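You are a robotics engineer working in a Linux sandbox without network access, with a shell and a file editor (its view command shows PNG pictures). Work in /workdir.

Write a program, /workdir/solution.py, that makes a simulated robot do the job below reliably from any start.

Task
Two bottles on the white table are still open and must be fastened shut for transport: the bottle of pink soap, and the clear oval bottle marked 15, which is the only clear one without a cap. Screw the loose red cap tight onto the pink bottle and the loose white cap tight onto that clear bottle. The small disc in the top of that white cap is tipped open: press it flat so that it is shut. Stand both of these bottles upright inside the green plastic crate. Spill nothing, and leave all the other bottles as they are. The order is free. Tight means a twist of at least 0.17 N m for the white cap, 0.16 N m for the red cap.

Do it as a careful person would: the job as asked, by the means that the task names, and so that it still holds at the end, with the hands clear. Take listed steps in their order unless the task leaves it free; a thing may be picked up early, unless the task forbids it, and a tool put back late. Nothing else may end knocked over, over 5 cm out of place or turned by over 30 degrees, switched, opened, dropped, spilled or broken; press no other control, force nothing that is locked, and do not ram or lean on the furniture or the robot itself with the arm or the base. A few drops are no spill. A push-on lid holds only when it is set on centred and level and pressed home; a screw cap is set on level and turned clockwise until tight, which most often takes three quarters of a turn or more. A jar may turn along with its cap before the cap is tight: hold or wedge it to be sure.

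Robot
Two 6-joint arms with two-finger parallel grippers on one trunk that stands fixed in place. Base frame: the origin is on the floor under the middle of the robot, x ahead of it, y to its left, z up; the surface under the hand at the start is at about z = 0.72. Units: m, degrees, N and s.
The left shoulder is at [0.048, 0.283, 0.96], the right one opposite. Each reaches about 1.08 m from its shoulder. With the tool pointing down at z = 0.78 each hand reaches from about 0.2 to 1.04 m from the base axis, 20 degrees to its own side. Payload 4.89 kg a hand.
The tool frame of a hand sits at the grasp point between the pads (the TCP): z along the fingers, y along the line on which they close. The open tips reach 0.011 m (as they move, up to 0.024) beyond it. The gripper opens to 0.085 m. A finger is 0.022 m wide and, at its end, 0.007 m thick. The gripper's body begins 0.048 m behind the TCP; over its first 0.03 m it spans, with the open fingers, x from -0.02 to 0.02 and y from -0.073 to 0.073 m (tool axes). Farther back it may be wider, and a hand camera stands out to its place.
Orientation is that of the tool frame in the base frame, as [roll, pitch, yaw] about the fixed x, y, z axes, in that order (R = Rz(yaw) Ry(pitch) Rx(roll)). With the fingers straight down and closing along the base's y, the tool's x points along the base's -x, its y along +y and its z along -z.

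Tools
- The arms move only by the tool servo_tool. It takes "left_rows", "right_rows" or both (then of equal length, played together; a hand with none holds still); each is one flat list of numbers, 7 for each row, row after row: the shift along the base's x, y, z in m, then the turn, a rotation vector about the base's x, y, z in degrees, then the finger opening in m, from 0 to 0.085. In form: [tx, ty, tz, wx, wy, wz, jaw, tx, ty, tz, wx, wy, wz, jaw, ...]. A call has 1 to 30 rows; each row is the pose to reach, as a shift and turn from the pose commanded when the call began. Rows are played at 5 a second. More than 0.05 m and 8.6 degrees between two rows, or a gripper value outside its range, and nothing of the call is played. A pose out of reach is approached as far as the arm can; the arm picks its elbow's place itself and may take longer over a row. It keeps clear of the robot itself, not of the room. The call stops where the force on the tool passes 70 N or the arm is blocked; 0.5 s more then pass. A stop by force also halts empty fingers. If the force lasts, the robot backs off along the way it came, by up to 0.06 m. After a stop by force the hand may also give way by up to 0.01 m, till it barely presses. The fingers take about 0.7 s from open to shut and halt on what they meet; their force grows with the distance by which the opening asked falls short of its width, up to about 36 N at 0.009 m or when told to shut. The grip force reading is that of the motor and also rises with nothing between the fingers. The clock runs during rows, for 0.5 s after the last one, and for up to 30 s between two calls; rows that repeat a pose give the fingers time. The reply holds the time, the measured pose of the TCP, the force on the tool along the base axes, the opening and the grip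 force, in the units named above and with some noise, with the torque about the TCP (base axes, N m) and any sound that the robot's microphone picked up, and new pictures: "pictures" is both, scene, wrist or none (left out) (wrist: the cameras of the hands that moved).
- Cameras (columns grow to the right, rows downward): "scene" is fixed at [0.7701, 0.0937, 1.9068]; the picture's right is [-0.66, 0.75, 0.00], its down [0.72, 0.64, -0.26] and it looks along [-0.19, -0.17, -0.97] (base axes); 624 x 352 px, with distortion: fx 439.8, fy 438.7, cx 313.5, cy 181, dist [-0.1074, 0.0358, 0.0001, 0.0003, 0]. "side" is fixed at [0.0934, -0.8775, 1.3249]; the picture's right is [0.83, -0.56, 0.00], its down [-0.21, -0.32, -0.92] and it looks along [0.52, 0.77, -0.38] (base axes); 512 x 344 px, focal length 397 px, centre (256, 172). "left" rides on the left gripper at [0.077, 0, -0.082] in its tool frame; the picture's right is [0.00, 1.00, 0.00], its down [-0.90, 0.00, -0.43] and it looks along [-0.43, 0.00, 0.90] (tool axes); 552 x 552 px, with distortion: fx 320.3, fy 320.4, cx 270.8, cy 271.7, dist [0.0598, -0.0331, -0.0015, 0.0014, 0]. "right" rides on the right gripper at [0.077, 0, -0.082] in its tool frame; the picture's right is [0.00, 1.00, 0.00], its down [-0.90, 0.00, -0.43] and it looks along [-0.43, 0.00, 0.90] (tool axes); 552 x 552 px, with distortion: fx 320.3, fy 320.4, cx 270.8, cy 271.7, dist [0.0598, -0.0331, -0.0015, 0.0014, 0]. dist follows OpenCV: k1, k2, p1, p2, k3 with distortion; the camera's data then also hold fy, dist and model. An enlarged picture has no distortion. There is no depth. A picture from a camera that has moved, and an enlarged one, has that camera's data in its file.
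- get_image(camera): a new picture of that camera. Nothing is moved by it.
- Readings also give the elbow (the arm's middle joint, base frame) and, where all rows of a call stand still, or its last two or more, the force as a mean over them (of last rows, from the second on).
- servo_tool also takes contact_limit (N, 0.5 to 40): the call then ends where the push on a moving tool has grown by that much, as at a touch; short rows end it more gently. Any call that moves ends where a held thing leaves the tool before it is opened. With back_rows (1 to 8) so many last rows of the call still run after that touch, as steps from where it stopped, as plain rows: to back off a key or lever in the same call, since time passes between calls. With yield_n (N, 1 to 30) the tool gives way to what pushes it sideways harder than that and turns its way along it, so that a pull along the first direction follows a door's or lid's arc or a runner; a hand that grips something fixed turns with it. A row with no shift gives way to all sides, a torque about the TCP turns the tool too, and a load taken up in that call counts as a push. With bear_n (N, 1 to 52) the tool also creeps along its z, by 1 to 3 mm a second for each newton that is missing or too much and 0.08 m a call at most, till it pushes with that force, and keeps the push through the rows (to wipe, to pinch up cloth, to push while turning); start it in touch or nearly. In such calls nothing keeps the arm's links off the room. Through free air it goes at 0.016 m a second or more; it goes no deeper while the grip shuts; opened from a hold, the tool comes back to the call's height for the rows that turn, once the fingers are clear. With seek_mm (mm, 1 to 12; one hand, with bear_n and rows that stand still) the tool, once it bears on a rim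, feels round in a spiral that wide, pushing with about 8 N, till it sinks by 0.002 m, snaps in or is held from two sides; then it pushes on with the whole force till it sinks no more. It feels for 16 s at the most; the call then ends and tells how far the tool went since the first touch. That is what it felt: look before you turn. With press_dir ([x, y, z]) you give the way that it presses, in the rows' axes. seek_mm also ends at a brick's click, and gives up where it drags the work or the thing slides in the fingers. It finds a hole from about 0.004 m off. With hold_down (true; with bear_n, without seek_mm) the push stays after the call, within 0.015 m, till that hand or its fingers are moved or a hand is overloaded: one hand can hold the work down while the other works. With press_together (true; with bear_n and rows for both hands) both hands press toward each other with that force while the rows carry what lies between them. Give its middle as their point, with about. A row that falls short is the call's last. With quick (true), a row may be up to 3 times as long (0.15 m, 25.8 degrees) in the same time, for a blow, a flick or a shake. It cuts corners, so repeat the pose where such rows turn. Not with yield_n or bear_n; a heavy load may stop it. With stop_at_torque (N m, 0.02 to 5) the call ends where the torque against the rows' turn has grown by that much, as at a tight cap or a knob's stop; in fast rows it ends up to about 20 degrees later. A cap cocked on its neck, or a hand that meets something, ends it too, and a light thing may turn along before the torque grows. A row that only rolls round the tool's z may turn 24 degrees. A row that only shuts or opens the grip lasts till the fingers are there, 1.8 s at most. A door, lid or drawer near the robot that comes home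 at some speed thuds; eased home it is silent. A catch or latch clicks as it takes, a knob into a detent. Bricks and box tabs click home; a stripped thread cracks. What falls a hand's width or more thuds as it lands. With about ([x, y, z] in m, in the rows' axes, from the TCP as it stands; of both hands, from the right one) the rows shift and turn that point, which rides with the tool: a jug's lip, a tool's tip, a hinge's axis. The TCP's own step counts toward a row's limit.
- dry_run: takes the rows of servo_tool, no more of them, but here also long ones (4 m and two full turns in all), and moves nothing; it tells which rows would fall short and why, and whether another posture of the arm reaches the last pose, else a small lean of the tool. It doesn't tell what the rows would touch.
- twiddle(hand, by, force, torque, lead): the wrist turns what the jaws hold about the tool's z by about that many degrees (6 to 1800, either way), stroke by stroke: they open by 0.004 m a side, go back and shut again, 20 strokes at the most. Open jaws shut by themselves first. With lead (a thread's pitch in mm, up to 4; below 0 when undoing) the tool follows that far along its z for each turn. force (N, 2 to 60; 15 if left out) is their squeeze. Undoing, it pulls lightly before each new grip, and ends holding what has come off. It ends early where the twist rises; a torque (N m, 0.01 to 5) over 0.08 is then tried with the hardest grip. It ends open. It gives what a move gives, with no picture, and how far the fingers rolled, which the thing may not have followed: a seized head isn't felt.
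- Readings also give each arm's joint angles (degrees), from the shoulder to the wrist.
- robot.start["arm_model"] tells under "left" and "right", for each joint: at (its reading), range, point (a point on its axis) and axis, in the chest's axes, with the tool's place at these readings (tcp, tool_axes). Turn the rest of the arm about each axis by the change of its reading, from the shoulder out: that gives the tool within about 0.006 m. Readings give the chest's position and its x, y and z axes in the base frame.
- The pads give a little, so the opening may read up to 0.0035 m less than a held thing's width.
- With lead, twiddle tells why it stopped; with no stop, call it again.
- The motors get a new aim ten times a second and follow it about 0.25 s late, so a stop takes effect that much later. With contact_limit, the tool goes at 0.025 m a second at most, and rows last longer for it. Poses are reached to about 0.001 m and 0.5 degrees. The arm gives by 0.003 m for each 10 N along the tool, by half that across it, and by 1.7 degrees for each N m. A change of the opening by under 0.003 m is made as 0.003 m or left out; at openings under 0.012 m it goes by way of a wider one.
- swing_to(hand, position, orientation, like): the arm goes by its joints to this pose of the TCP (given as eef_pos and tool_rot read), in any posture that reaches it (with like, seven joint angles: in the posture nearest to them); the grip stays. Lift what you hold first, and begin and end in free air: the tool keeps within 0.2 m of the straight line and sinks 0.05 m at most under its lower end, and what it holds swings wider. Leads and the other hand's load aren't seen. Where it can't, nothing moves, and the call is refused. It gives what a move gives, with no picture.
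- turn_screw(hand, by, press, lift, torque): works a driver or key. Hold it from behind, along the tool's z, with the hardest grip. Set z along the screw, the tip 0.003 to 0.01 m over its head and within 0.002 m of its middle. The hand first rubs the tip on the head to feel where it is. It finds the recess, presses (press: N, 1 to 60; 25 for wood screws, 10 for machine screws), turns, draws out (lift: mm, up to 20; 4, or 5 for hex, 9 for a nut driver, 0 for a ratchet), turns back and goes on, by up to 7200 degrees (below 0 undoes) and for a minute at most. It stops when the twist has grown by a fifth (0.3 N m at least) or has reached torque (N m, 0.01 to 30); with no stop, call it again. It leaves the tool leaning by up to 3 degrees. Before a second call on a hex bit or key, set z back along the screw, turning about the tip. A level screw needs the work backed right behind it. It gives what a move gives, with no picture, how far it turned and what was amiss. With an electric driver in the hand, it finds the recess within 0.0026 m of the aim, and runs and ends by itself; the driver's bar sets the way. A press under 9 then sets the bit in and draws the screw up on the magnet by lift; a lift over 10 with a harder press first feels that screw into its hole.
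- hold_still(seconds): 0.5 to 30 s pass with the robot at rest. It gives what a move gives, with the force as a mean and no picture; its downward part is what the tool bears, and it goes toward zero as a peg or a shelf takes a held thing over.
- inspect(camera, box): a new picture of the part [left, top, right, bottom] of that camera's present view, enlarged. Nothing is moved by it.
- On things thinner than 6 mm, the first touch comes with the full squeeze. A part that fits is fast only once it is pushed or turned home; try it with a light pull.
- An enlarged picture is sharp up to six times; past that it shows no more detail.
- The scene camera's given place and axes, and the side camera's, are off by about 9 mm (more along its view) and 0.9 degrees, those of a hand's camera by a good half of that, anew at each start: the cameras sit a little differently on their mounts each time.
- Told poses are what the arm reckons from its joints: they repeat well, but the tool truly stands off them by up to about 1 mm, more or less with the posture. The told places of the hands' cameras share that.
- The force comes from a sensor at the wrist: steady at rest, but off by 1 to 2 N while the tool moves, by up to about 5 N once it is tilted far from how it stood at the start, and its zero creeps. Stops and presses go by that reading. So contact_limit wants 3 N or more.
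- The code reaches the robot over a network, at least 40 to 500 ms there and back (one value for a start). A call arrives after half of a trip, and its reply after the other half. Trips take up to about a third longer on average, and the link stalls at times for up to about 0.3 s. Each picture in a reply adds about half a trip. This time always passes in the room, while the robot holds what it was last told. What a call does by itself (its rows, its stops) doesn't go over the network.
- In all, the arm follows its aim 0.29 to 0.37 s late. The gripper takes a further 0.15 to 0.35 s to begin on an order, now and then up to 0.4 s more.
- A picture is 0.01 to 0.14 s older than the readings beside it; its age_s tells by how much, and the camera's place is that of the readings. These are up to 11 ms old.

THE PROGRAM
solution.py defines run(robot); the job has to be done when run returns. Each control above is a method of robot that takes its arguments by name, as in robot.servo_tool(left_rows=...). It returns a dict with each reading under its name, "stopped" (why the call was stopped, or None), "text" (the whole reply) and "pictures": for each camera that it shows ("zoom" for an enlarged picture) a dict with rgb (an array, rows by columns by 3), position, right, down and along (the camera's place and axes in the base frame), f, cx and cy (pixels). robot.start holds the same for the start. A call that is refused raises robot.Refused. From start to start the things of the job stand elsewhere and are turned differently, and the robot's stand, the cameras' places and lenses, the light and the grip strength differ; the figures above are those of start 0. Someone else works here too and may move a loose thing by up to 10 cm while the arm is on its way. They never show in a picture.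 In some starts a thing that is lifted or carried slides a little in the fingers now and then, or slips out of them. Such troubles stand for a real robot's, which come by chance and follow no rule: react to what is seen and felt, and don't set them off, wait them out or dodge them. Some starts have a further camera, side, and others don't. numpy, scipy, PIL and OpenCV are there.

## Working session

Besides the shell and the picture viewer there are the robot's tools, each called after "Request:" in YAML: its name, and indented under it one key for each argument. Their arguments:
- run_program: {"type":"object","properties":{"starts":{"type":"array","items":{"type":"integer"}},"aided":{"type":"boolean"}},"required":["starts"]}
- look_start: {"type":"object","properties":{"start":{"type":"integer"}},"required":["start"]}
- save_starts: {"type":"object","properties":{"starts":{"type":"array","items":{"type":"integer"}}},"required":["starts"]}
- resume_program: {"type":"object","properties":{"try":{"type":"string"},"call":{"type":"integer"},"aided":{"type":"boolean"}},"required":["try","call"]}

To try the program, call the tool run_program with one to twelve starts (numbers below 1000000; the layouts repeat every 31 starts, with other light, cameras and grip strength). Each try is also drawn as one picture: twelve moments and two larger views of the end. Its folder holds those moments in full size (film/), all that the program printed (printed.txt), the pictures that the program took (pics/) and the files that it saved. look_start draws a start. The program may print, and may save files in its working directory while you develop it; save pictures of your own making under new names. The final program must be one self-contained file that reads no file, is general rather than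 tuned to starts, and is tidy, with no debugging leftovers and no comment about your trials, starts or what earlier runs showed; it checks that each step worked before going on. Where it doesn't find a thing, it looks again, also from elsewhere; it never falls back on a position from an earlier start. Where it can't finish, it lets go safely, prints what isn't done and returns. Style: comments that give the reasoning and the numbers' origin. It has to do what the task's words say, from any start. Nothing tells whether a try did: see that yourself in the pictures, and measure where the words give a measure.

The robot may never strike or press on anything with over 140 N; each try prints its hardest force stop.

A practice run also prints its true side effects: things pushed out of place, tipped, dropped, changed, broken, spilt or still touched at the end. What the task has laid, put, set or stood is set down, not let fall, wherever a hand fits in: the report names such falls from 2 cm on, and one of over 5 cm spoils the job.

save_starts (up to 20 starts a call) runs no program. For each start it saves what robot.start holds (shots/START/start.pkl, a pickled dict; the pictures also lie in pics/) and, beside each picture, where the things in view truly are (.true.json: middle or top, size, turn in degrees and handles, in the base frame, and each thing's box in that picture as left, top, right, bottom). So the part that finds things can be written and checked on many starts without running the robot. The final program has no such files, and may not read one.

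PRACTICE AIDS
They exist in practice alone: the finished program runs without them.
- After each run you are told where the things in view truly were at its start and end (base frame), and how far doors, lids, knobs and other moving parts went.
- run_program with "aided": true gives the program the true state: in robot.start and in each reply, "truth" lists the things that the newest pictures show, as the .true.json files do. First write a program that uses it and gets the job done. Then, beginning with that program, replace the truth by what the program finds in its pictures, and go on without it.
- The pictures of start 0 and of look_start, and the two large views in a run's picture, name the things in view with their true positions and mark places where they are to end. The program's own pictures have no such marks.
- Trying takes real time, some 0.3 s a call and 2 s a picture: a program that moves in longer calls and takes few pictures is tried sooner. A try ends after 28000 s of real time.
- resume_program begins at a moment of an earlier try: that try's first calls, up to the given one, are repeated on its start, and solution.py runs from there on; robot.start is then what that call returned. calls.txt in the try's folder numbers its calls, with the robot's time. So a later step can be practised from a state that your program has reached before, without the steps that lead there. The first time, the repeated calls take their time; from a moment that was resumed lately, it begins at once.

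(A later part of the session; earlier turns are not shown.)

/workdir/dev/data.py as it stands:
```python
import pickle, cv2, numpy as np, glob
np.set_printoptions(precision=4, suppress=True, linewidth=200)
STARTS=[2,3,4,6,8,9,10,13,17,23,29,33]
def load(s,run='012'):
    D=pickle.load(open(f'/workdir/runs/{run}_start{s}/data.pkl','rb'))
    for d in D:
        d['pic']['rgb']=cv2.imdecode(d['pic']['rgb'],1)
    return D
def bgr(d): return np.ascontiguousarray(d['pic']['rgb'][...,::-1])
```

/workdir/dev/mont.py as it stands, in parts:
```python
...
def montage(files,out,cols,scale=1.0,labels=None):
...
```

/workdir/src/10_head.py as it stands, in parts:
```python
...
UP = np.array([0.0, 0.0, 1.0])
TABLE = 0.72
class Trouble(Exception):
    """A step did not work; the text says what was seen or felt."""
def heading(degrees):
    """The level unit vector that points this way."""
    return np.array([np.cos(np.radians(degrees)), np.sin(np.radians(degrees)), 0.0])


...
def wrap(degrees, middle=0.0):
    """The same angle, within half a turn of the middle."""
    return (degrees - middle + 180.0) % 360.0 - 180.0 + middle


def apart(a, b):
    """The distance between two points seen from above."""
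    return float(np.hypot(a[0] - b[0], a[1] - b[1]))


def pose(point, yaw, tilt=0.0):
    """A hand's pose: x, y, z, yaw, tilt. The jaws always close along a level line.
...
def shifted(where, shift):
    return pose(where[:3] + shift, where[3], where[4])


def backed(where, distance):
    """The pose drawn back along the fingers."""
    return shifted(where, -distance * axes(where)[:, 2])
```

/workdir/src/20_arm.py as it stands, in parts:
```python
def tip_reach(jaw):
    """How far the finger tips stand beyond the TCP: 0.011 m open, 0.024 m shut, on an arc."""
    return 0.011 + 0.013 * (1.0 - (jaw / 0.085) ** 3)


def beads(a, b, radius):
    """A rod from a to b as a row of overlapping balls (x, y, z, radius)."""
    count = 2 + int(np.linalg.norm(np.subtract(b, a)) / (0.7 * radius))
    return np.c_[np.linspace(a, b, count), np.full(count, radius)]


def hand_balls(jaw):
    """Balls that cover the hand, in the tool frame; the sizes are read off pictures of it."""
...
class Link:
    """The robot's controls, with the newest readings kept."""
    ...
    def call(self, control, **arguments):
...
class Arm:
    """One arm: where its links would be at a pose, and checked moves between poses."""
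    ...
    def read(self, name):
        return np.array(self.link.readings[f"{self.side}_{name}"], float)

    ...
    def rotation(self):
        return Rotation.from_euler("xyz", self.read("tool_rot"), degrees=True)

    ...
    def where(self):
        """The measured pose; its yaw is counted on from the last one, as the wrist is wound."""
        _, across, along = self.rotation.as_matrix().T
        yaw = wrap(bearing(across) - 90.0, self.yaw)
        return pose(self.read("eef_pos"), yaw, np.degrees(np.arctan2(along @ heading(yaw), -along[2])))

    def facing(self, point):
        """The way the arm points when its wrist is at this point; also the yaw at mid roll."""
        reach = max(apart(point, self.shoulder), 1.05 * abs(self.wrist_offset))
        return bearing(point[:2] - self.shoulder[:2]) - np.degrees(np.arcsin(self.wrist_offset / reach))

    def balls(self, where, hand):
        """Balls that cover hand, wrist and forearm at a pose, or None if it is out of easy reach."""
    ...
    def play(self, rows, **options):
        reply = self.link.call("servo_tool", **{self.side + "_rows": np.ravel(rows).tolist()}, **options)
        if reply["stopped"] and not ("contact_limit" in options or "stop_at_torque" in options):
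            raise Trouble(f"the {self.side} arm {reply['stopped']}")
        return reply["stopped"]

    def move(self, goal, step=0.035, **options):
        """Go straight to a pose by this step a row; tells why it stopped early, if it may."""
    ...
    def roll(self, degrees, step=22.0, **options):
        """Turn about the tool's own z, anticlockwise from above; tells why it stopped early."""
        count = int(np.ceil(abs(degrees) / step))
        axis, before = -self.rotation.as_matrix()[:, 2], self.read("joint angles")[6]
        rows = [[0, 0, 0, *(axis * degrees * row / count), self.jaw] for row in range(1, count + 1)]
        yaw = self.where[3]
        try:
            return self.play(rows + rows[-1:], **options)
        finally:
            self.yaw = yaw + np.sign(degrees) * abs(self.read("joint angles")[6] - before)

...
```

View /workdir/dev/m1.png

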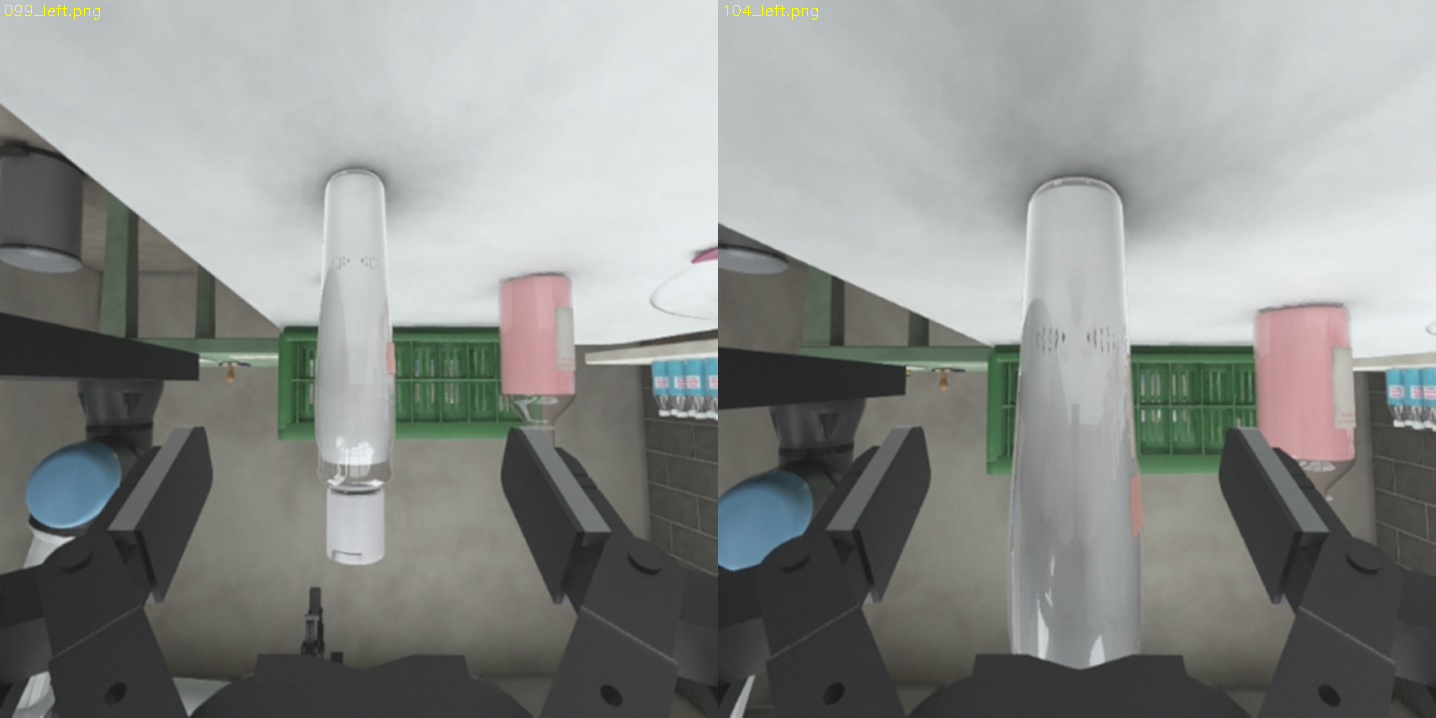

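```bash
cd /workdir; cat > src/30_things.py <<'E'

class Thing:
    """A cap or a bottle: level ellipses (height, half length, half width) stacked on its foot."""

    def __init__(self, name, rings):
        self.name, self.rings = name, np.array(rings) / 1000.0
        self.foot, self.yaw = None, 0.0

    @property
    def height(self):
        return self.rings[-1, 0]

    @property
    def width(self):
        """The width at the top: of a cap, or of a bottle's neck."""
        return 2 * self.rings[-1, 1]

    @property
    def top(self):
        return self.foot + self.height * UP

    def gap(self, balls):
        """The least room between these balls and the thing."""
        if self.foot is None:
            return np.inf
        offset = balls[:, :3] - self.foot
        along, across = np.abs(offset @ heading(self.yaw)), offset @ heading(self.yaw + 90.0)
        least = np.inf
        for low, high in zip(self.rings, self.rings[1:]):
            long, short = np.maximum(low, high)[1:]
            level = np.hypot(np.maximum(along - (long - short), 0), across) - short
            plumb = np.maximum(low[0] - offset[:, 2], offset[:, 2] - high[0])
            least = min(least, np.min(np.hypot(np.maximum(level, 0), np.maximum(plumb, 0)) - balls[:, 3]))
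        return least


class Bottle(Thing):
    """A bottle with its cap, and how far the work on it has come."""

    def __init__(self, name, rings, cap, seat, twist, disc):
        super().__init__(name, rings)
        self.cap, self.seat, self.twist, self.disc = cap, seat, twist, disc
        self.capped = self.tight = self.crated = False

    def body_balls(self):
        radius = self.rings[:, 1].max()
        return beads(self.foot + radius * UP, self.top - radius * UP, radius)

    def stand(self, point):
        """Note where the bottle stands; a cap that is screwed on goes with it."""
        self.foot = np.array(point, float)
        if self.capped:
            self.cap.foot = self.foot + self.seat * UP


class Crate:
    """The crate's outer measures; its rim is 0.015 m wide."""
    name, half, height, floor, rim = "green crate", np.array([0.2, 0.15]), 0.17, 0.012, 0.015

    def __init__(self):
        self.foot, self.yaw = None, 0.0

    def outside(self, points):
        """How far these points lie outside the crate's outline, seen from above; below 0 inside."""
        offset = points[..., :3] - self.foot
        beyond = np.abs(np.stack([offset @ heading(self.yaw), offset @ heading(self.yaw + 90.0)], -1)) - self.half
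        return np.linalg.norm(np.maximum(beyond, 0), axis=-1) + np.minimum(beyond.max(-1), 0)

    def gap(self, balls):
        if self.foot is None:
            return np.inf
        level = np.maximum(np.abs(self.outside(balls) + self.rim / 2) - self.rim / 2, 0)
        plumb = np.maximum(balls[:, 2] - self.foot[2] - self.height, 0)
        return np.min(np.hypot(level, plumb) - balls[:, 3])


def make_bottles():
    """The two bottles and their caps; the measures, in mm, are read off close pictures."""
    red = Thing("red cap", [(0, 15, 15), (19, 15, 15)])
    white = Thing("white cap", [(0, 12.8, 12.8), (26, 12.8, 12.8)])
    pink = Bottle("pink bottle", [(0, 28.5, 28.5), (105, 28.5, 28.5), (124, 15.5, 15.5), (127, 12.3, 12.3), (145, 12.3, 12.3)],
                  red, seat=0.1295, twist=0.16, disc=False)
    oval = Bottle("oval bottle", [(0, 24, 15), (110, 32.5, 18), (132, 30, 17), (137, 11, 11), (154, 11, 11)],
                  white, seat=0.138, twist=0.17, disc=True)
    return pink, oval

E
cat > src/50_job.py <<'E'

SAFE = 0.96
PARK = {"left": pose([0.35, 0.55, 1.2], 0.0), "right": pose([0.35, -0.55, 1.2], 0.0)}


def cap_grip(foot, yaw, tilt=0.0):
    """The pose that grips an upright cap, with the fingers' lowest corner 0.005 m over its rim."""
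    lean = np.radians(tilt)
    pads = foot + (0.005 + 0.008 * np.cos(lean) + 0.011 * abs(np.sin(lean))) * UP
    return backed(pose(pads, yaw, tilt), tip_reach(0.0) - 0.008)


def body_grip(foot, yaw):
    """The pose that holds a bottle at half its height, from the side and 30 degrees from above."""
    return pose(foot + 0.075 * UP - 0.006 * heading(yaw), yaw, 60.0)


def at_height(where, z):
    return pose([where[0], where[1], z], where[3], where[4])


class Job:
    def __init__(self, robot):
        self.link = Link(robot)
        self.left, self.right = Arm(self.link, "left"), Arm(self.link, "right")
        self.bottles, self.crate = make_bottles(), Crate()
        self.things = [*self.bottles, *(bottle.cap for bottle in self.bottles), self.crate]
        self.eyes = Eyes(self)

    # Planning

    def room(self, balls, ignore=()):
        if balls is None:
            return -np.inf
        return min(thing.gap(balls) for thing in self.things if thing not in ignore)

    def room_for(self, arm, poses, jaw, ignore=()):
        hand = hand_balls(jaw)
        return min(self.room(arm.balls(where, hand), ignore) for where in poses)

    def plan_pick(self, arm, cap, jaw):
        """The least tilted grip on a cap that leaves room; with it, the room that it leaves."""
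        best = (-np.inf, None, 0.0)
        for tilt in (0, 10, -10, 20, -20, 30, -30):
            for turn in range(-160, 161, 10):
                grip = cap_grip(cap.foot, arm.facing(cap.foot) + turn, tilt)
                room = self.room_for(arm, [backed(grip, back) for back in np.arange(0, 0.2, 0.025)], jaw, [cap])
                worth = min(room, 0.008) + 0.1 * min(room, 0.03) - 2e-4 * abs(tilt) - 5e-6 * abs(turn)
                if worth > best[0]:
                    best = (worth, grip, room)
            if best[2] >= 0.008:
                break
        return best[1:]

    def plan_station(self, bottle):
        """A free spot where the left hand can hold the bottle while the right one turns the cap."""
        own, spots = [bottle, bottle.cap], []
        for x in np.arange(0.42, 0.63, 0.02):
            for y in np.arange(0.06, 0.37, 0.02):
                foot = np.array([x, y, TABLE])
                for yaw in (-90.0, -75.0, -105.0, -60.0, -120.0):
                    spots.append((apart(foot, [0.52, 0.24]) + 0.3 * apart(foot, bottle.foot) + 0.001 * abs(yaw + 90), foot, yaw))
        for _, foot, yaw in sorted(spots, key=lambda spot: spot[0]):
            grip, cap = body_grip(foot, yaw), cap_grip(foot + bottle.seat * UP, self.right.facing(foot))
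            if (self.eyes.bare(foot, 0.06) and self.room(beads(foot, foot + 0.17 * UP, 0.035), own) > 0.03
                    and self.room_for(self.left, self.way_in(grip), 0.085, own) > 0.015
                    and self.room_for(self.right, [cap, at_height(cap, 1.1)], 0.085, own) > 0.015):
                return foot, yaw
        raise Trouble("there is no free spot to hold the bottle at")

    @staticmethod
    def way_in(grip):
        ready = backed(grip, 0.09)
        return [pose([ready[0], ready[1], SAFE + 0.04], grip[3]), at_height(ready, SAFE), ready, backed(grip, 0.045), grip]

    def plan_berth(self, bottle):
        """A spot near the middle of the crate, clear of its walls and of the other bottle."""
        spots = []
        for along in np.arange(-0.12, 0.121, 0.02):
            for across in np.arange(-0.06, 0.061, 0.02):
                foot = self.crate.foot + along * heading(self.crate.yaw) + across * heading(self.crate.yaw + 90.0)
                spots.append((np.hypot(abs(along) - 0.06, across) + 0.05 * apart(foot, self.right.shoulder), foot + self.crate.floor * UP))
        for _, foot in sorted(spots, key=lambda spot: spot[0]):
            grip = cap_grip(foot + bottle.seat * UP, self.right.facing(foot))
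            if (self.room(beads(foot, foot + 0.17 * UP, 0.035), [bottle, bottle.cap]) > 0.035
                    and self.room_for(self.right, [grip, at_height(grip, 1.1)], 0.05, [bottle, bottle.cap]) > 0.015):
                return foot
        raise Trouble("no free spot in the crate is in reach")

    # Moves

    def travel(self, arm, goal, step=0.035):
        """Up to a height that clears everything, across, and down to the goal."""
        start = arm.where
        if start[2] < SAFE - 0.005:
            arm.move(at_height(start, SAFE), step)
        arm.move(at_height(goal, max(goal[2], SAFE)), step)
        if goal[2] < SAFE:
            arm.move(goal, step)

    def carry(self, arm, bottle, goal):
        """Take the bottle that the hand grips by its cap to this pose, and set it down there."""
        start, own = arm.where, [bottle, bottle.cap]
        way = [bottle.body_balls() + [*(share * (goal - start)[:2]), 0, 0] for share in np.linspace(0, 1, 25)]
        for lift in np.arange(0.025, 0.25, 0.02):
            if lift > 0.19 or self.room(np.vstack(way) + [0, 0, lift, 0], own) > 0.025:
                break
        arm.move(shifted(start, 0.015 * UP), 0.004)
        self.eyes.check_load(arm, bottle)
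        arm.move(shifted(start, lift * UP), 0.02)
        arm.move(at_height(goal, start[2] + lift), 0.02)
        self.eyes.check_load(arm, bottle)
        arm.move(shifted(goal, 0.012 * UP), 0.02)
        self.eyes.check_load(arm, bottle)
        if not arm.move(shifted(goal, -0.008 * UP), 0.003, contact_limit=4):
            raise Trouble(f"the {bottle.name} did not touch down")
        say("touch down", (arm.where - goal)[:3] * 1000)
        bottle.yaw += (arm.where - start)[3]

    def take(self, arm, cap, grip):
        """Come down on a cap along the fingers and grip it."""
        arm.move(backed(grip, 0.045), 0.02)
        self.eyes.check_place(arm, cap)
        arm.move(backed(grip, 0.003), 0.01)
        arm.move(grip, 0.003)
        width = arm.grip(0.0)
        if abs(width - cap.width) > 0.003:
            raise Trouble(f"the fingers read {width:.4f} m on the {cap.name}")

    def let_go(self, arm, jaw=0.05):
        """Open, and draw back along the fingers till they are above everything."""
        arm.grip(jaw)
        start = arm.where
        arm.move(backed(start, 0.04), 0.01)
        arm.move(backed(start, max(0.04, (0.93 - start[2]) / np.cos(np.radians(start[4])))))

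    # Steps

    def put_cap_on(self, bottle):
        arm, cap = self.left, bottle.cap
        arm.grip(0.05)
        self.eyes.locate(arm, cap)
        grip, room = self.plan_pick(arm, cap, 0.05)
        say("pick", cap.name, grip, "room", round(room, 4))
        if room < 0.002:
            raise Trouble(f"there is no room to grip the {cap.name}")
        entry = backed(grip, (0.93 - grip[2]) / np.cos(np.radians(grip[4])))
        self.travel(arm, entry)
        self.take(arm, cap, grip)
        cap.foot = None
        arm.move(backed(grip, 0.02), 0.005)
        self.eyes.check_cap(arm, cap)
        arm.move(entry, 0.02)
        self.eyes.locate(arm, bottle)
        onto = cap_grip(bottle.top, arm.where[3], grip[4])
        self.travel(arm, shifted(onto, 0.03 * UP), 0.02)
        self.eyes.check_cap(arm, cap)
        self.eyes.check_place(arm, bottle)
        onto = shifted(cap_grip(bottle.top, arm.where[3], grip[4]), -self.eyes.cap_shift(arm, cap, onto))
        arm.move(shifted(onto, 0.004 * UP), 0.01)
        arm.move(shifted(onto, 0.003 * UP))
        arm.move(shifted(onto, -0.02 * UP), 0.002, contact_limit=4)
        depth = onto[2] - arm.where[2]
        say("set on depth", round(depth, 4), "force", arm.read("force"))
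        if not 0.007 < depth < 0.018:
            raise Trouble(f"the {cap.name} went {depth:.4f} m over the neck")
        cap.foot = bottle.top - depth * UP
        self.run_down(bottle)

    def run_down(self, bottle):
        arm, cap = self.left, bottle.cap
        for stroke in range(2):
            self.let_go(arm, 0.045)
            grip = cap_grip(cap.foot, arm.facing(cap.foot) + 150.0)
            arm.move(backed(grip, 0.055))
            self.take(arm, cap, grip)
            arm.roll(-300.0, bear_n=8)
            say("run down", arm.where - grip, arm.read("torque"))
            cap.foot = cap.foot - 0.002 * UP
        bottle.capped = True
        bottle.stand(bottle.foot)
        self.let_go(arm)

    def bring_to_station(self, bottle):
        arm = self.left
        self.eyes.locate(arm, bottle)
        foot, yaw = self.plan_station(bottle)
        say("station", foot, yaw)
        turn = wrap(2 * (yaw - bottle.yaw)) / 2 if bottle.rings[1, 1] > bottle.rings[1, 2] else 0.0
        grip = cap_grip(bottle.cap.foot, (arm.facing(foot) + arm.facing(bottle.foot) - turn) / 2)
        self.travel(arm, backed(grip, 0.055))
        self.take(arm, bottle.cap, grip)
        self.carry(arm, bottle, cap_grip(foot + bottle.seat * UP, grip[3] + turn))
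        bottle.stand(foot)
        self.let_go(arm)
        return yaw

    def hold(self, bottle, yaw):
        arm = self.left
        self.eyes.locate(arm, bottle)
        arm.grip(0.085)
        way = self.way_in(body_grip(bottle.foot, yaw))
        self.travel(arm, way[0])
        arm.move(way[1])
        arm.move(way[2], 0.02)
        self.eyes.check_place(arm, bottle)
        arm.move(way[-1], 0.01)
        say("held", arm.grip(0.0), arm.read("joint angles"))

    def tighten(self, bottle):
        arm, cap = self.right, bottle.cap
        arm.grip(0.05)
        self.eyes.locate(arm, bottle)
        grip = cap_grip(cap.foot, arm.facing(cap.foot) + 120.0)
        self.travel(arm, backed(grip, 0.055))
        self.take(arm, cap, grip)
        slack = arm.read("torque")[2]
        arm.roll(-100.0, 4.0, stop_at_torque=0.2)
        twist = arm.read("torque")[2] - slack
        say("twist", round(twist, 3), "after", arm.where[3] - grip[3], arm.read("force"))
        bottle.tight = twist > 1.4 * bottle.twist
        self.let_go(arm)

    def shut_disc(self, bottle):
        arm, cap = self.right, bottle.cap
        flat = pose(cap.top + tip_reach(0.0) * UP, arm.where[3])
        arm.move(shifted(flat, 0.025 * UP))
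        arm.grip(0.0)
        arm.move(shifted(flat, 0.008 * UP), 0.01)
        arm.move(shifted(flat, -0.005 * UP), 0.002, contact_limit=4)
        first = arm.where[2]
        arm.play([[0, 0, 0, 0, 0, 0, 0]] * 5, bear_n=20)
        say("press", arm.where[2] - flat[2], arm.read("force"))
        arm.play([[0, 0, 0, 0, 0, 0, 0]] * 5, bear_n=44)
        say("press", arm.where[2] - flat[2], arm.read("force"))
        arm.move(shifted(flat, 0.02 * UP), 0.005)
        arm.move(shifted(flat, -0.005 * UP), 0.002, contact_limit=4)
        say("disc", first - flat[2], arm.where[2] - flat[2])
        bottle.disc = False
        arm.move(shifted(flat, 0.025 * UP), 0.01)
        arm.grip(0.05)

    def put_in_crate(self, bottle):
        arm, cap = self.right, bottle.cap
        foot = self.plan_berth(bottle)
        self.eyes.locate(arm, bottle)
        grip = cap_grip(cap.foot, (arm.facing(foot) + arm.facing(cap.foot)) / 2)
        self.travel(arm, backed(grip, 0.055))
        self.take(arm, cap, grip)
        self.carry(arm, bottle, cap_grip(foot + bottle.seat * UP, grip[3]))
        bottle.stand(foot)
        self.let_go(arm)
        self.eyes.locate(arm, bottle)
        bottle.crated = True

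    def release(self):
        arm = self.left
        way = self.way_in(arm.where)
        arm.grip(0.085)
        arm.move(way[2], 0.015)
        arm.move(way[1])
        arm.move(way[0])
        self.travel(arm, PARK["left"])

    def do(self):
        self.travel(self.right, PARK["right"])
        self.eyes.survey()
        for bottle in sorted(self.bottles, key=lambda b: abs(self.plan_pick(self.left, b.cap, 0.05)[0][4])):
            self.put_cap_on(bottle)
            self.hold(bottle, self.bring_to_station(bottle))
            self.tighten(bottle)
            if bottle.disc:
                self.shut_disc(bottle)
            self.release()
            self.put_in_crate(bottle)
            self.travel(self.right, PARK["right"])
        self.travel(self.left, PARK["left"])

E
cat > dev/aided_eyes.py <<'E'
import pickle, time, traceback
np.set_printoptions(precision=4, suppress=True, linewidth=200)
LOG=[]
def say(*a):
    LOG.append(' '.join(str(x) for x in a))
def shout(*a):
    say(*a); print(*a)
NAMES={'pink bottle':'pink soap bottle','oval bottle':'oil bottle','green crate':'plastic crate'}
class Eyes:
    def __init__(s,job):
        s.job=job; s.link=job.link; s.T={}; s.data=[]; s.mount={}; s.note(job.link.readings)
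        for a in (job.left,job.right):
            p=job.link.readings['pictures'][a.side]; M=a.rotation.as_matrix(); s.mount[a.side]={**p,'position':M.T@(p['position']-a.read('eef_pos')),**{k:M.T@p[k] for k in('right','down','along')}}
    def note(s,rep):
        s.seen=set()
        for t in rep.get('truth') or []:
            if t['centre'][0]<0.85: s.T[t['name']]=t; s.seen.add(t['name'])
    def rec(s,tag,arm,p):
        s.data.append(dict(tag=tag,side=arm.side,t=s.link.readings['t'],pos=arm.read('eef_pos'),rot=arm.rotation.as_matrix(),jaw=arm.jaw,width=arm.read('gripper_width'),force=arm.read('force'),pic={**p,'rgb':cv2.imencode('.png',p['rgb'])[1]},seen=s.seen,truth={k:dict(v) for k,v in s.T.items()}))
    def pic(s,arm,tag):
        rep=s.link.call('get_image',camera=arm.side); s.note(rep); s.rec(tag,arm,rep['pictures'][arm.side])
    def zoom(s,arm,tag,X,r):
        p=s.mount[arm.side]; X=arm.rotation.as_matrix().T@(np.asarray(X)-arm.read('eef_pos'))-p['position']; z=X@p['along']; u=np.array([p['cx']+p['f']*(X@p['right'])/z,p['cy']+p['f']*(X@p['down'])/z])
        w=int(np.clip(320*r/z,46,276)); u=np.clip(u,w,552-w).astype(int)
        rep=s.link.call('inspect',camera=arm.side,box=[int(u[0]-w),int(u[1]-w),int(u[0]+w),int(u[1]+w)]); s.note(rep); s.rec(tag,arm,rep['pictures']['zoom'])
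    def true(s,thing):
        t=s.T[NAMES.get(thing.name,thing.name)]; return np.array([*t['centre'][:2],t['foot_top_z'][0]]),t
    def update(s,thing,arm=None,keepz=True):
        f,t=s.true(thing)
        if thing.foot is not None and (apart(f,thing.foot)>0.004 or t['tilt']>4): shout('MOVED',thing.name,thing.foot,'->',f,'tilt',t['tilt'],'hand',arm.where if arm else None,'t',s.link.readings['t'])
        if t['tilt']>10: raise Trouble('tipped '+thing.name)
        d=0 if thing.foot is None else apart(f,thing.foot)
        if thing.foot is not None and keepz: f[2]=thing.foot[2]
        thing.yaw=t['yaw']
        if isinstance(thing,Bottle): thing.stand(f)
        else: thing.foot=f
        return d
    def survey(s):
        L=s.job.left
        for P in ([0.42,0.35,1.2],[0.42,0.02,1.2]):
            L.move(pose(P,0)); s.pic(L,'over')
        for th in s.job.things: s.update(th)
    def bare(s,foot,r):
        t=s.T.get('maroon rag')
        return t is None or foot[0]+r<min(c[0] for c in t['corners'])
    def locate(s,arm,thing):
        tag='ring '+thing.name+(' capped' if getattr(thing,'capped',0) else '')
        for k in range(3):
            f=arm.facing(thing.foot); w=arm.where; sg=1 if w[3]>f else -1
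            s.job.travel(arm,pose([*thing.foot[:2],max(0.96,thing.top[2]+0.1)],f+sg*120))
            for j in range(3):
                if j: arm.roll(-sg*120)
                s.zoom(arm,tag,thing.top-0.012*UP,0.04)
            if NAMES.get(thing.name,thing.name) not in s.seen:
                s.pic(arm,'lost'); shout('not seen',thing.name,s.seen)
            if s.update(thing,arm)<0.01: break
    def check_place(s,arm,thing):
        s.pic(arm,'place '+thing.name); say('place',thing.name,s.seen)
        on=thing.foot[2]>0.8
        if s.update(thing,arm)>0.004: raise Trouble('moved '+thing.name)
    def inhand(s,arm,thing):
        f,t=s.true(thing); return arm.rotation.as_matrix().T@(np.array(t['centre'])-arm.read('eef_pos'))*1000,t['tilt']
    def check_cap(s,arm,cap):
        s.zoom(arm,'hand '+cap.name,arm.read('eef_pos')+0.018*arm.rotation.as_matrix()[:,2],0.032)
        say('in hand',cap.name,cap.name in s.seen,*s.inhand(arm,cap),arm.read('gripper_width'))
        if arm.read('gripper_width')<0.01:
            s.pic(arm,'dropped'); shout('DROPPED',cap.name,s.true(cap)[1],arm.where); raise Trouble('dropped')
    def cap_shift(s,arm,cap,onto):
        f,t=s.true(cap); w=arm.where; e=f-(w[:3]-(onto[:3]-[b for b in s.job.bottles if b.cap is cap][0].top)); say('cap shift',e*1000,t['tilt'])
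        if np.abs(e).max()>0.002 or t['tilt']>3: shout('SLID',cap.name,e*1000,t['tilt'])
        e[2]=0; return e
    def check_load(s,arm,b):
        s.pic(arm,'load '+b.name); h,tilt=s.inhand(arm,b); say('load',b.name,h,tilt,arm.read('gripper_width'),arm.read('force'))
        if tilt>3 or abs(h[0])>2.5: shout('SLID',b.name,h,tilt)
        if arm.read('gripper_width')<0.01: shout('DROPPED',b.name,s.true(b)[1],arm.where); raise Trouble('dropped')
def run(robot):
    job=Job(robot)
    try: job.do()
    except Exception as e:
        shout('FAILED',repr(e),job.left.where,job.right.where); say(traceback.format_exc())
        for k in range(2): job.eyes.pic((job.left,job.right)[k],'fail')
        say(job.eyes.T)
    open('log.txt','w').write('\n'.join(LOG)); pickle.dump(job.eyes.data,open('data.pkl','wb'))
    print('t',job.link.readings['t'],'cpu',time.process_time())
E
cat src/10_head.py src/20_arm.py src/30_things.py src/50_job.py dev/aided_eyes.py > solution.py; python3 -c "import solution"
```

```text
(no output)
```

Request:
run_program:
  starts: [1,2]
  aided: true

```text
start 1: the program ran to its end; ended at 93 s after 55 calls; force stops 0; side effects: none; picture: runs/013_start1/film.png
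truly, at the start (base frame, m): pink soap bottle middle [0.676, 0.071, 0.792], turned 64.0 degrees; oil bottle middle [0.654, 0.41, 0.797], turned -9.0 degrees; first oil bottle press disc middle [0.5, 0.22, 0.745], turned to 22.0 degrees (shut 0.0, open 22.0); plastic crate middle [0.601, -0.344, 0.805], turned 177.0 degrees; white cap middle [0.5, 0.22, 0.731], turned -90.0 degrees; red cap middle [0.51, 0.08, 0.73], turned -90.0 degrees
truly, at the end (base frame, m): pink soap bottle middle [0.678, 0.067, 0.792], turned 35.0 degrees; oil bottle middle [0.654, 0.41, 0.797], turned -9.0 degrees; first oil bottle press disc middle [0.5, 0.22, 0.745], turned to 22.0 degrees (shut 0.0, open 22.0); plastic crate middle [0.601, -0.344, 0.805], turned 177.0 degrees; red cap middle [0.678, 0.067, 0.86], turned 94.0 degrees; white cap middle [0.5, 0.22, 0.731], turned -90.0 degrees; maroon rag middle [0.867, 0.23, 0.731], its own corners [[0.827, 0.368, 0.721], [0.751, 0.143, 0.727], [0.926, 0.132, 0.724], [0.961, 0.28, 0.725]], 63% lying open; masking tape roll middle [0.939, 0.029, 0.729], turned -70.0 degrees; second oil bottle press disc middle [1.009, 0.11, 0.882], turned to 0.0 degrees (shut 0.0, open 22.0); white cap middle [1.009, 0.11, 0.868], turned -107.0 degrees; third oil bottle press disc middle [1.008, 0.002, 0.882], turned to 0.0 degrees (shut 0.0, open 22.0); white cap middle [1.008, 0.002, 0.868], turned -86.0 degrees; blank oil bottle middle [1.009, 0.11, 0.797], turned -107.0 degrees; oil bottle middle [1.008, 0.002, 0.797], turned -86.0 degrees; far sanitiser bottle press disc middle [1.059, 0.021, 0.882], turned to 0.0 degrees (shut 0.0, open 22.0); white cap middle [1.059, 0.021, 0.868], turned 166.0 degrees
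truly, parts that move: first oil bottle press disc turns from 0 (shut) to 22 (open) degrees: 22 at the start, 22 to 22 on the way, 22 at the end; second oil bottle press disc turns from 0 (shut) to 22 (open) degrees: 0 at the start, 0 to 0 on the way, 0 at the end; third oil bottle press disc turns from 0 (shut) to 22 (open) degrees: 0 at the start, 0 to 0 on the way, 0 at the end; far sanitiser bottle press disc turns from 0 (shut) to 22 (open) degrees: 0 at the start, 0 to 0 on the way, 0 at the end
MOVED red cap [0.675  0.07   0.8503] -> [0.678 0.067 0.85 ] tilt 0 hand [  0.6747   0.0703   0.9247 131.0002  -0.1   ] t 92.1
FAILED Trouble('moved red cap') [  0.6747   0.0703   0.9247 131.0002  -0.1   ] [ 0.3498 -0.5497  1.2     0.     -0.    ]
t 92.1 cpu 1.654400094

start 2: the program ran to its end; ended at 10 s after 7 calls; force stops 0; side effects: none; picture: runs/013_start2/film.png
truly, at the start (base frame, m): pink soap bottle middle [0.547, 0.194, 0.792], turned 136.0 degrees; oil bottle middle [0.446, 0.155, 0.797], turned -63.0 degrees; first oil bottle press disc middle [0.4, 0.22, 0.745], turned to 22.0 degrees (shut 0.0, open 22.0); plastic crate middle [0.514, -0.213, 0.805], turned -134.0 degrees; white cap middle [0.4, 0.22, 0.731], turned -90.0 degrees
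truly, at the end (base frame, m): pink soap bottle middle [0.547, 0.194, 0.792], turned 136.0 degrees; oil bottle middle [0.446, 0.155, 0.797], turned -63.0 degrees; first oil bottle press disc middle [0.4, 0.22, 0.745], turned to 22.0 degrees (shut 0.0, open 22.0); plastic crate middle [0.514, -0.213, 0.805], turned -134.0 degrees
truly, parts that move: first oil bottle press disc turns from 0 (shut) to 22 (open) degrees: 22 at the start, 22 to 22 on the way, 22 at the end
FAILED KeyError('red cap') [ 0.4197  0.0203  1.2005  0.     -0.    ] [ 0.3499 -0.5498  1.2002  0.     -0.    ]
t 8.9 cpu 0.602751923
```

```bash
cd /workdir; cat runs/013_start1/log.txt | cut -c1-260 | head -40; cat runs/013_start2/log.txt | cut -c1-1500 | tail -3; python3 - <<'E'
import sys; sys.path.insert(0,'dev')
from data import *; from mont import montage
D=load(1,'013'); montage([bgr(d) for d in D],'dev/m1.png',6,0.5,[d['tag'] for d in D])
E
```

```text
pick red cap [  0.51    0.08    0.749 -23.341   0.   ] room 0.0795
place red cap {'pink soap bottle', 'plastic crate', 'oil bottle', 'red cap', 'white cap', 'first oil bottle press disc'}
in hand red cap True [ 0.019   0.2749 19.3004] 0 0.03
in hand red cap True [ 0.9528 -0.0708 19.2033] 0 0.03
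place pink bottle {'pink soap bottle', 'plastic crate', 'oil bottle', 'red cap', 'white cap', 'first oil bottle press disc'}
cap shift [ 0.2 -1.  -0.2] 0
set on depth 0.0127 force [-0.4  0.3  0.8]
place red cap {'pink soap bottle', 'plastic crate', 'oil bottle', 'red cap', 'white cap', 'first oil bottle press disc'}
run down [   0.0013   -0.001    -0.0016 -299.9693   -0.2   ] [0.02 0.   0.01]
place red cap {'pink soap bottle', 'plastic crate', 'oil bottle', 'red cap', 'white cap', 'first oil bottle press disc'}
MOVED red cap [0.675  0.07   0.8503] -> [0.678 0.067 0.85 ] tilt 0 hand [  0.6747   0.0703   0.9247 131.0002  -0.1   ] t 92.1
FAILED Trouble('moved red cap') [  0.6747   0.0703   0.9247 131.0002  -0.1   ] [ 0.3498 -0.5497  1.2     0.     -0.    ]
Traceback (most recent call last):
  File "solution.py", line 657, in run
    try: job.do()
         ~~~~~~^^
  File "solution.py", line 570, in do
    self.put_cap_on(bottle)
    ~~~~~~~~~~~~~~~^^^^^^^^
  File "solution.py", line 469, in put_cap_on
    self.run_down(bottle)
    ~~~~~~~~~~~~~^^^^^^^^
  File "solution.py", line 477, in run_down
    self.take(arm, cap, grip)
    ~~~~~~~~~^^^^^^^^^^^^^^^^
  File "solution.py", line 424, in take
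    self.eyes.check_place(arm, cap)
    ~~~~~~~~~~~~~~~~~~~~~^^^^^^^^^^
  File "solution.py", line 639, in check_place
    if s.update(thing,arm)>0.004: raise Trouble('moved '+thing.name)
                                  ^^^^^^^^^^^^^^^^^^^^^^^^^^^^^^^^^^
<run_path>.Trouble: moved red cap

{'pink soap bottle': {'name': 'pink soap bottle', 'centre': [0.678, 0.067, 0.792], 'size': [0.057, 0.057, 0.145], 'yaw': 35.0, 'tilt': 0, 'foot_top_z': [0.72, 0.865]}, 'oil bottle': {'name': 'oil bottle', 'centre': [0.654, 0.41, 0.797], 'size': [0.065, 0.036, 
KeyError: 'red cap'

{'pink soap bottle': {'name': 'pink soap bottle', 'centre': [0.547, 0.194, 0.792], 'size': [0.057, 0.057, 0.145], 'yaw': 136.0, 'tilt': 0, 'foot_top_z': [0.72, 0.865]}, 'oil bottle': {'name': 'oil bottle', 'centre': [0.446, 0.155, 0.797], 'size': [0.065, 0.036, 0.154], 'yaw': -63.0, 'tilt': 0, 'foot_top_z': [0.72, 0.874]}, 'first oil bottle press disc': {'name': 'first oil bottle press disc', 'centre': [0.4, 0.22, 0.745], 'handles': [[0.401, 0.227, 0.745]], 'moves': 'turns', 'axis': [-0.98, 0.17, 0.0], 'pivot': [0.4, 0.22, 0.744], 'now': 22.0, 'shut_open': [0.0, 22.0]}, 'plastic crate': {'name': 'plastic crate', 'centre': [0.514, -0.213, 0.805], 'size': [0.4, 0.3, 0.17], 'yaw': -134.0, 'tilt': 0, 'foot_top_z': [0.72, 0.89], 'handles': [[0.65, -0.074, 0.875], [0.378, -0.353, 0.875]]}, 'white cap': {'name': 'white cap', 'centre': [0.4, 0.22, 0.731], 'size': [0.026, 0.025, 0.022], 'yaw': -90.0, 'tilt': 0, 'foot_top_z': [0.72, 0.742]}}
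```

View /workdir/dev/m1.png

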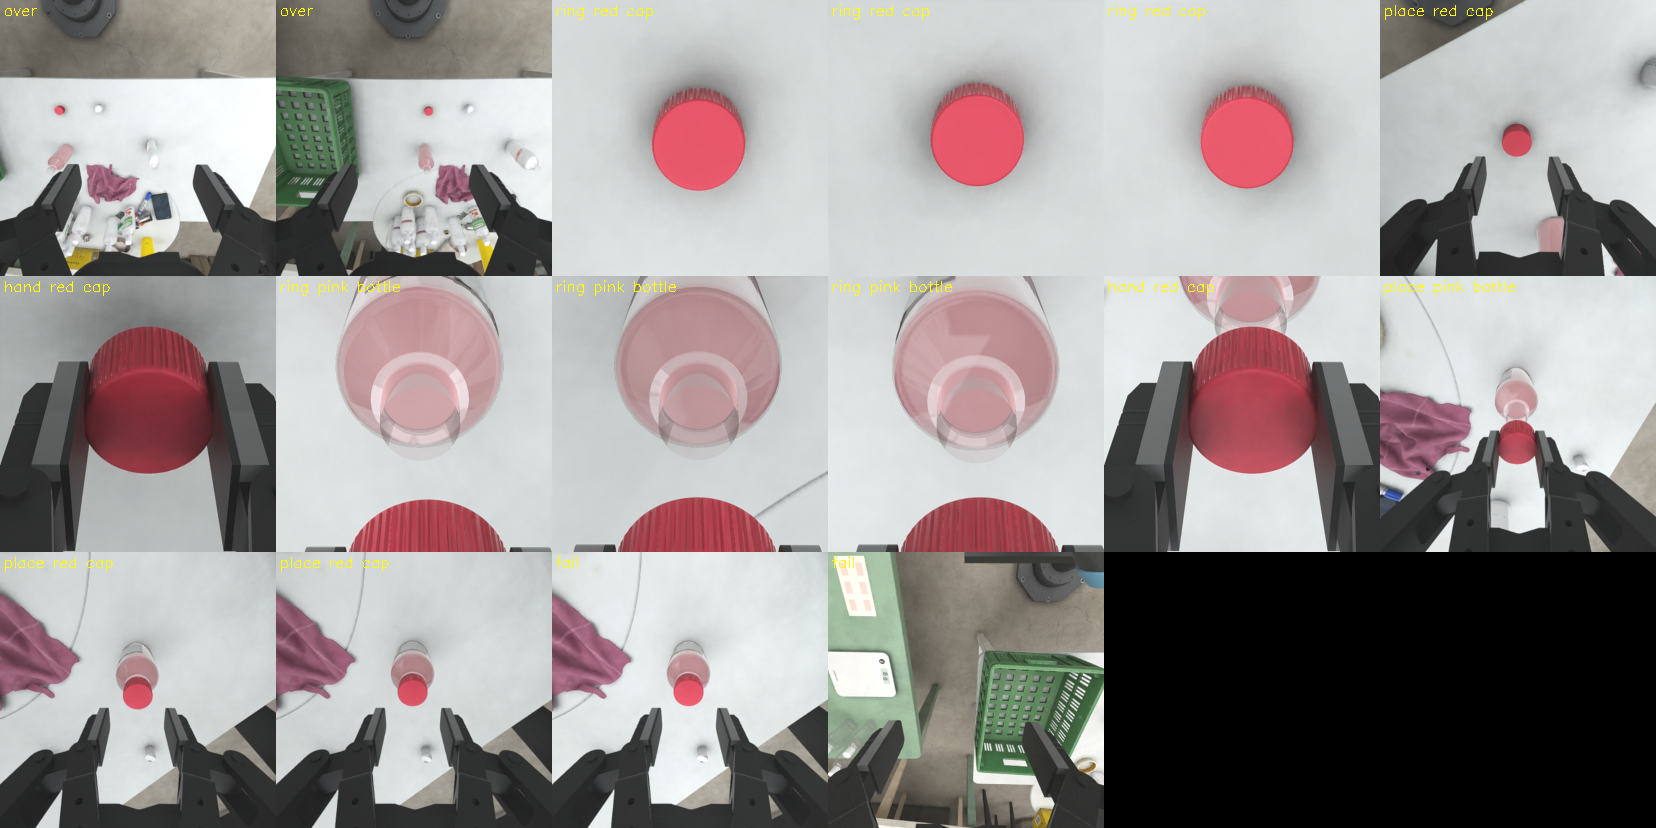

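```bash
cd /workdir; python3 - <<'E'
import re
s=open('src/50_job.py').read()
s=s.replace('''        arm.move(backed(grip, 0.045), 0.02)
        self.eyes.check_place(arm, cap)
        arm.move(backed(grip, 0.003), 0.01)
''','''        arm.move(backed(grip, 0.045), 0.02)
        self.eyes.check_place(arm, cap)
        grip = cap_grip(cap.foot, grip[3], grip[4])
        arm.move(backed(grip, 0.04))
        arm.move(backed(grip, 0.003), 0.01)
''')
open('src/50_job.py','w').write(s)
s=open('dev/aided_eyes.py').read()
s=s.replace("apart(f,thing.foot)>0.004 or","apart(f,thing.foot)>0.007 or").replace("if s.update(thing,arm)>0.004: raise","d=s.update(thing,arm); say('shift',round(d,4))\n        if d>0.008: raise")
s=s.replace("        for th in s.job.things: s.update(th)","""        d=s.T['first oil bottle press disc']['centre']
        s.T.setdefault('white cap',dict(centre=[d[0],d[1],0.731],foot_top_z=[0.72,0.742],tilt=0,yaw=0)); s.T.setdefault('red cap',dict(centre=[d[0]+0.01,d[1]-0.14,0.73],foot_top_z=[0.72,0.739],tilt=0,yaw=0))
        for th in s.job.things: s.update(th)""")
open('dev/aided_eyes.py','w').write(s)
E
cat src/10_head.py src/20_arm.py src/30_things.py src/50_job.py dev/aided_eyes.py > solution.py; python3 -c "import solution"
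```

```text
(no output)
```

Request:
run_program:
  starts: [1,2,23]
  aided: true

```text
start 1: the program ran to its end; ended at 216 s after 130 calls; force stops 0; side effects: none; picture: runs/014_start1/film.png
truly, at the start (base frame, m): pink soap bottle middle [0.676, 0.071, 0.792], turned 64.0 degrees; oil bottle middle [0.654, 0.41, 0.797], turned -9.0 degrees; first oil bottle press disc middle [0.5, 0.22, 0.745], turned to 22.0 degrees (shut 0.0, open 22.0); plastic crate middle [0.601, -0.344, 0.805], turned 177.0 degrees; white cap middle [0.5, 0.22, 0.731], turned -90.0 degrees; red cap middle [0.51, 0.08, 0.73], turned -90.0 degrees
truly, at the end (base frame, m): pink soap bottle middle [0.582, 0.199, 0.792], turned -104.0 degrees; oil bottle middle [0.654, 0.41, 0.797], turned -9.0 degrees; first oil bottle press disc middle [0.5, 0.22, 0.745], turned to 22.0 degrees (shut 0.0, open 22.0); plastic crate middle [0.601, -0.344, 0.805], turned 177.0 degrees; red cap middle [0.582, 0.199, 0.858], turned 148.0 degrees; white cap middle [0.5, 0.22, 0.731], turned -90.0 degrees; maroon rag middle [0.867, 0.23, 0.731], its own corners [[0.827, 0.368, 0.721], [0.751, 0.143, 0.727], [0.926, 0.132, 0.724], [0.961, 0.28, 0.725]], 63% lying open; second oil bottle press disc middle [1.009, 0.11, 0.882], turned to 0.0 degrees (shut 0.0, open 22.0); white cap middle [1.009, 0.11, 0.868], turned -107.0 degrees; masking tape roll middle [0.939, 0.029, 0.729], turned -70.0 degrees; blue marker cap middle [0.92, 0.41, 0.731], turned -109.0 degrees; near sanitiser bottle press disc middle [1.011, 0.322, 0.882], turned to 14.0 degrees (shut 0.0, open 22.0); white cap middle [1.012, 0.322, 0.868], turned -52.0 degrees
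truly, parts that move: first oil bottle press disc turns from 0 (shut) to 22 (open) degrees: 22 at the start, 22 to 22 on the way, 22 at the end; second oil bottle press disc turns from 0 (shut) to 22 (open) degrees: 0 at the start, 0 to 0 on the way, 0 at the end; third oil bottle press disc turns from 0 (shut) to 22 (open) degrees: 0 at the start, 0 to 0 on the way, 0 at the end; far sanitiser bottle press disc turns from 0 (shut) to 22 (open) degrees: 0 at the start, 0 to 0 on the way, 0 at the end; near sanitiser bottle press disc turns from 0 (shut) to 22 (open) degrees: 14 at the start, 14 to 14 on the way, 14 at the end
FAILED Trouble('the left arm fell short of [  0.583   0.285   1.    -90.446   0.   ]') [  0.5834   0.2847   0.9977 -90.3929   4.1   ] [  0.5827   0.1986   0.9297 155.0998  -0.1   ]
t 215.2 cpu 1.9274085

start 2: the program ran to its end; ended at 493 s after 295 calls; force stops 0; side effects: oil is still touched; oil disc is still touched; picture: runs/014_start2/film.png
truly, at the start (base frame, m): pink soap bottle middle [0.547, 0.194, 0.792], turned 136.0 degrees; oil bottle middle [0.446, 0.155, 0.797], turned -63.0 degrees; first oil bottle press disc middle [0.4, 0.22, 0.745], turned to 22.0 degrees (shut 0.0, open 22.0); plastic crate middle [0.514, -0.213, 0.805], turned -134.0 degrees; white cap middle [0.4, 0.22, 0.731], turned -90.0 degrees
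truly, at the end (base frame, m): pink soap bottle middle [0.472, -0.256, 0.804], turned -31.0 degrees; oil bottle middle [0.519, 0.24, 0.797], turned 90.0 degrees; first oil bottle press disc middle [0.519, 0.24, 0.882], turned to -0.0 degrees (shut 0.0, open 22.0); plastic crate middle [0.514, -0.213, 0.805], turned -134.0 degrees; white cap middle [0.519, 0.24, 0.868], turned 127.0 degrees; maroon rag middle [0.767, 0.229, 0.731], its own corners [[0.727, 0.368, 0.721], [0.651, 0.143, 0.727], [0.826, 0.132, 0.724], [0.861, 0.28, 0.725]], 63% lying open; blue marker cap middle [0.82, 0.41, 0.731], turned -109.0 degrees; masking tape roll middle [0.839, 0.028, 0.729], turned -70.0 degrees; blue marker middle [0.874, 0.39, 0.729], turned -109.0 degrees; sanitiser bottle middle [0.912, 0.321, 0.797], turned -52.0 degrees; near sanitiser bottle press disc middle [0.911, 0.322, 0.882], turned to 14.0 degrees (shut 0.0, open 22.0); white cap middle [0.912, 0.321, 0.868], turned -52.0 degrees; second oil bottle press disc middle [0.909, 0.109, 0.882], turned to 0.0 degrees (shut 0.0, open 22.0); white cap middle [0.909, 0.109, 0.868], turned -107.0 degrees; blank oil bottle middle [0.909, 0.109, 0.797], turned -107.0 degrees; creased foil offcut middle [0.96, 0.276, 0.722], turned -90.0 degrees
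truly, parts that move: first oil bottle press disc turns from 0 (shut) to 22 (open) degrees: 22 at the start, -0 to 22 on the way, -0 at the end; second oil bottle press disc turns from 0 (shut) to 22 (open) degrees: 0 at the start, 0 to 0 on the way, 0 at the end; near sanitiser bottle press disc turns from 0 (shut) to 22 (open) degrees: 14 at the start, 14 to 14 on the way, 14 at the end; third oil bottle press disc turns from 0 (shut) to 22 (open) degrees: 0 at the start, 0 to 0 on the way, 0 at the end
FAILED Trouble('the right arm fell short of [  0.519   0.24    0.928 161.9     0.   ]') [  0.519    0.246    0.7953 -90.4661  60.2012] [  0.5189   0.2402   0.9079 161.9     -0.    ]
t 492.2 cpu 3.666616925

start 23: the program ran to its end; ended at 34 s after 23 calls; force stops 0; side effects: none; picture: runs/014_start23/film.png
truly, at the start (base frame, m): pink soap bottle middle [0.649, 0.159, 0.792], turned 6.0 degrees; oil bottle middle [0.515, 0.174, 0.797], turned -125.0 degrees; first oil bottle press disc middle [0.45, 0.17, 0.745], turned to 22.0 degrees (shut 0.0, open 22.0); plastic crate middle [0.576, -0.371, 0.805], turned -11.0 degrees; white cap middle [0.45, 0.17, 0.731], turned -90.0 degrees
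truly, at the end (base frame, m): pink soap bottle middle [0.649, 0.159, 0.792], turned 6.0 degrees; oil bottle middle [0.515, 0.174, 0.797], turned -125.0 degrees; first oil bottle press disc middle [0.45, 0.17, 0.745], turned to 22.0 degrees (shut 0.0, open 22.0); plastic crate middle [0.576, -0.371, 0.805], turned -11.0 degrees; red cap middle [0.459, 0.031, 0.73], turned -92.0 degrees; white cap middle [0.45, 0.17, 0.731], turned -90.0 degrees; maroon rag middle [0.817, 0.179, 0.731], its own corners [[0.777, 0.318, 0.721], [0.701, 0.093, 0.727], [0.876, 0.082, 0.724], [0.911, 0.23, 0.725]], 63% lying open; masking tape roll middle [0.889, -0.022, 0.729], turned -70.0 degrees
truly, parts that move: first oil bottle press disc turns from 0 (shut) to 22 (open) degrees: 22 at the start, 22 to 22 on the way, 22 at the end
FAILED Trouble('the left arm stopped in row 6 (left hand): the held thing left the tool; the commanded pose is now the measured one') [  0.4599   0.0304   0.7695 -30.4003   0.1   ] [ 0.3496 -0.5499  1.1999  0.      0.    ]
t 33.9 cpu 1.18710505
```

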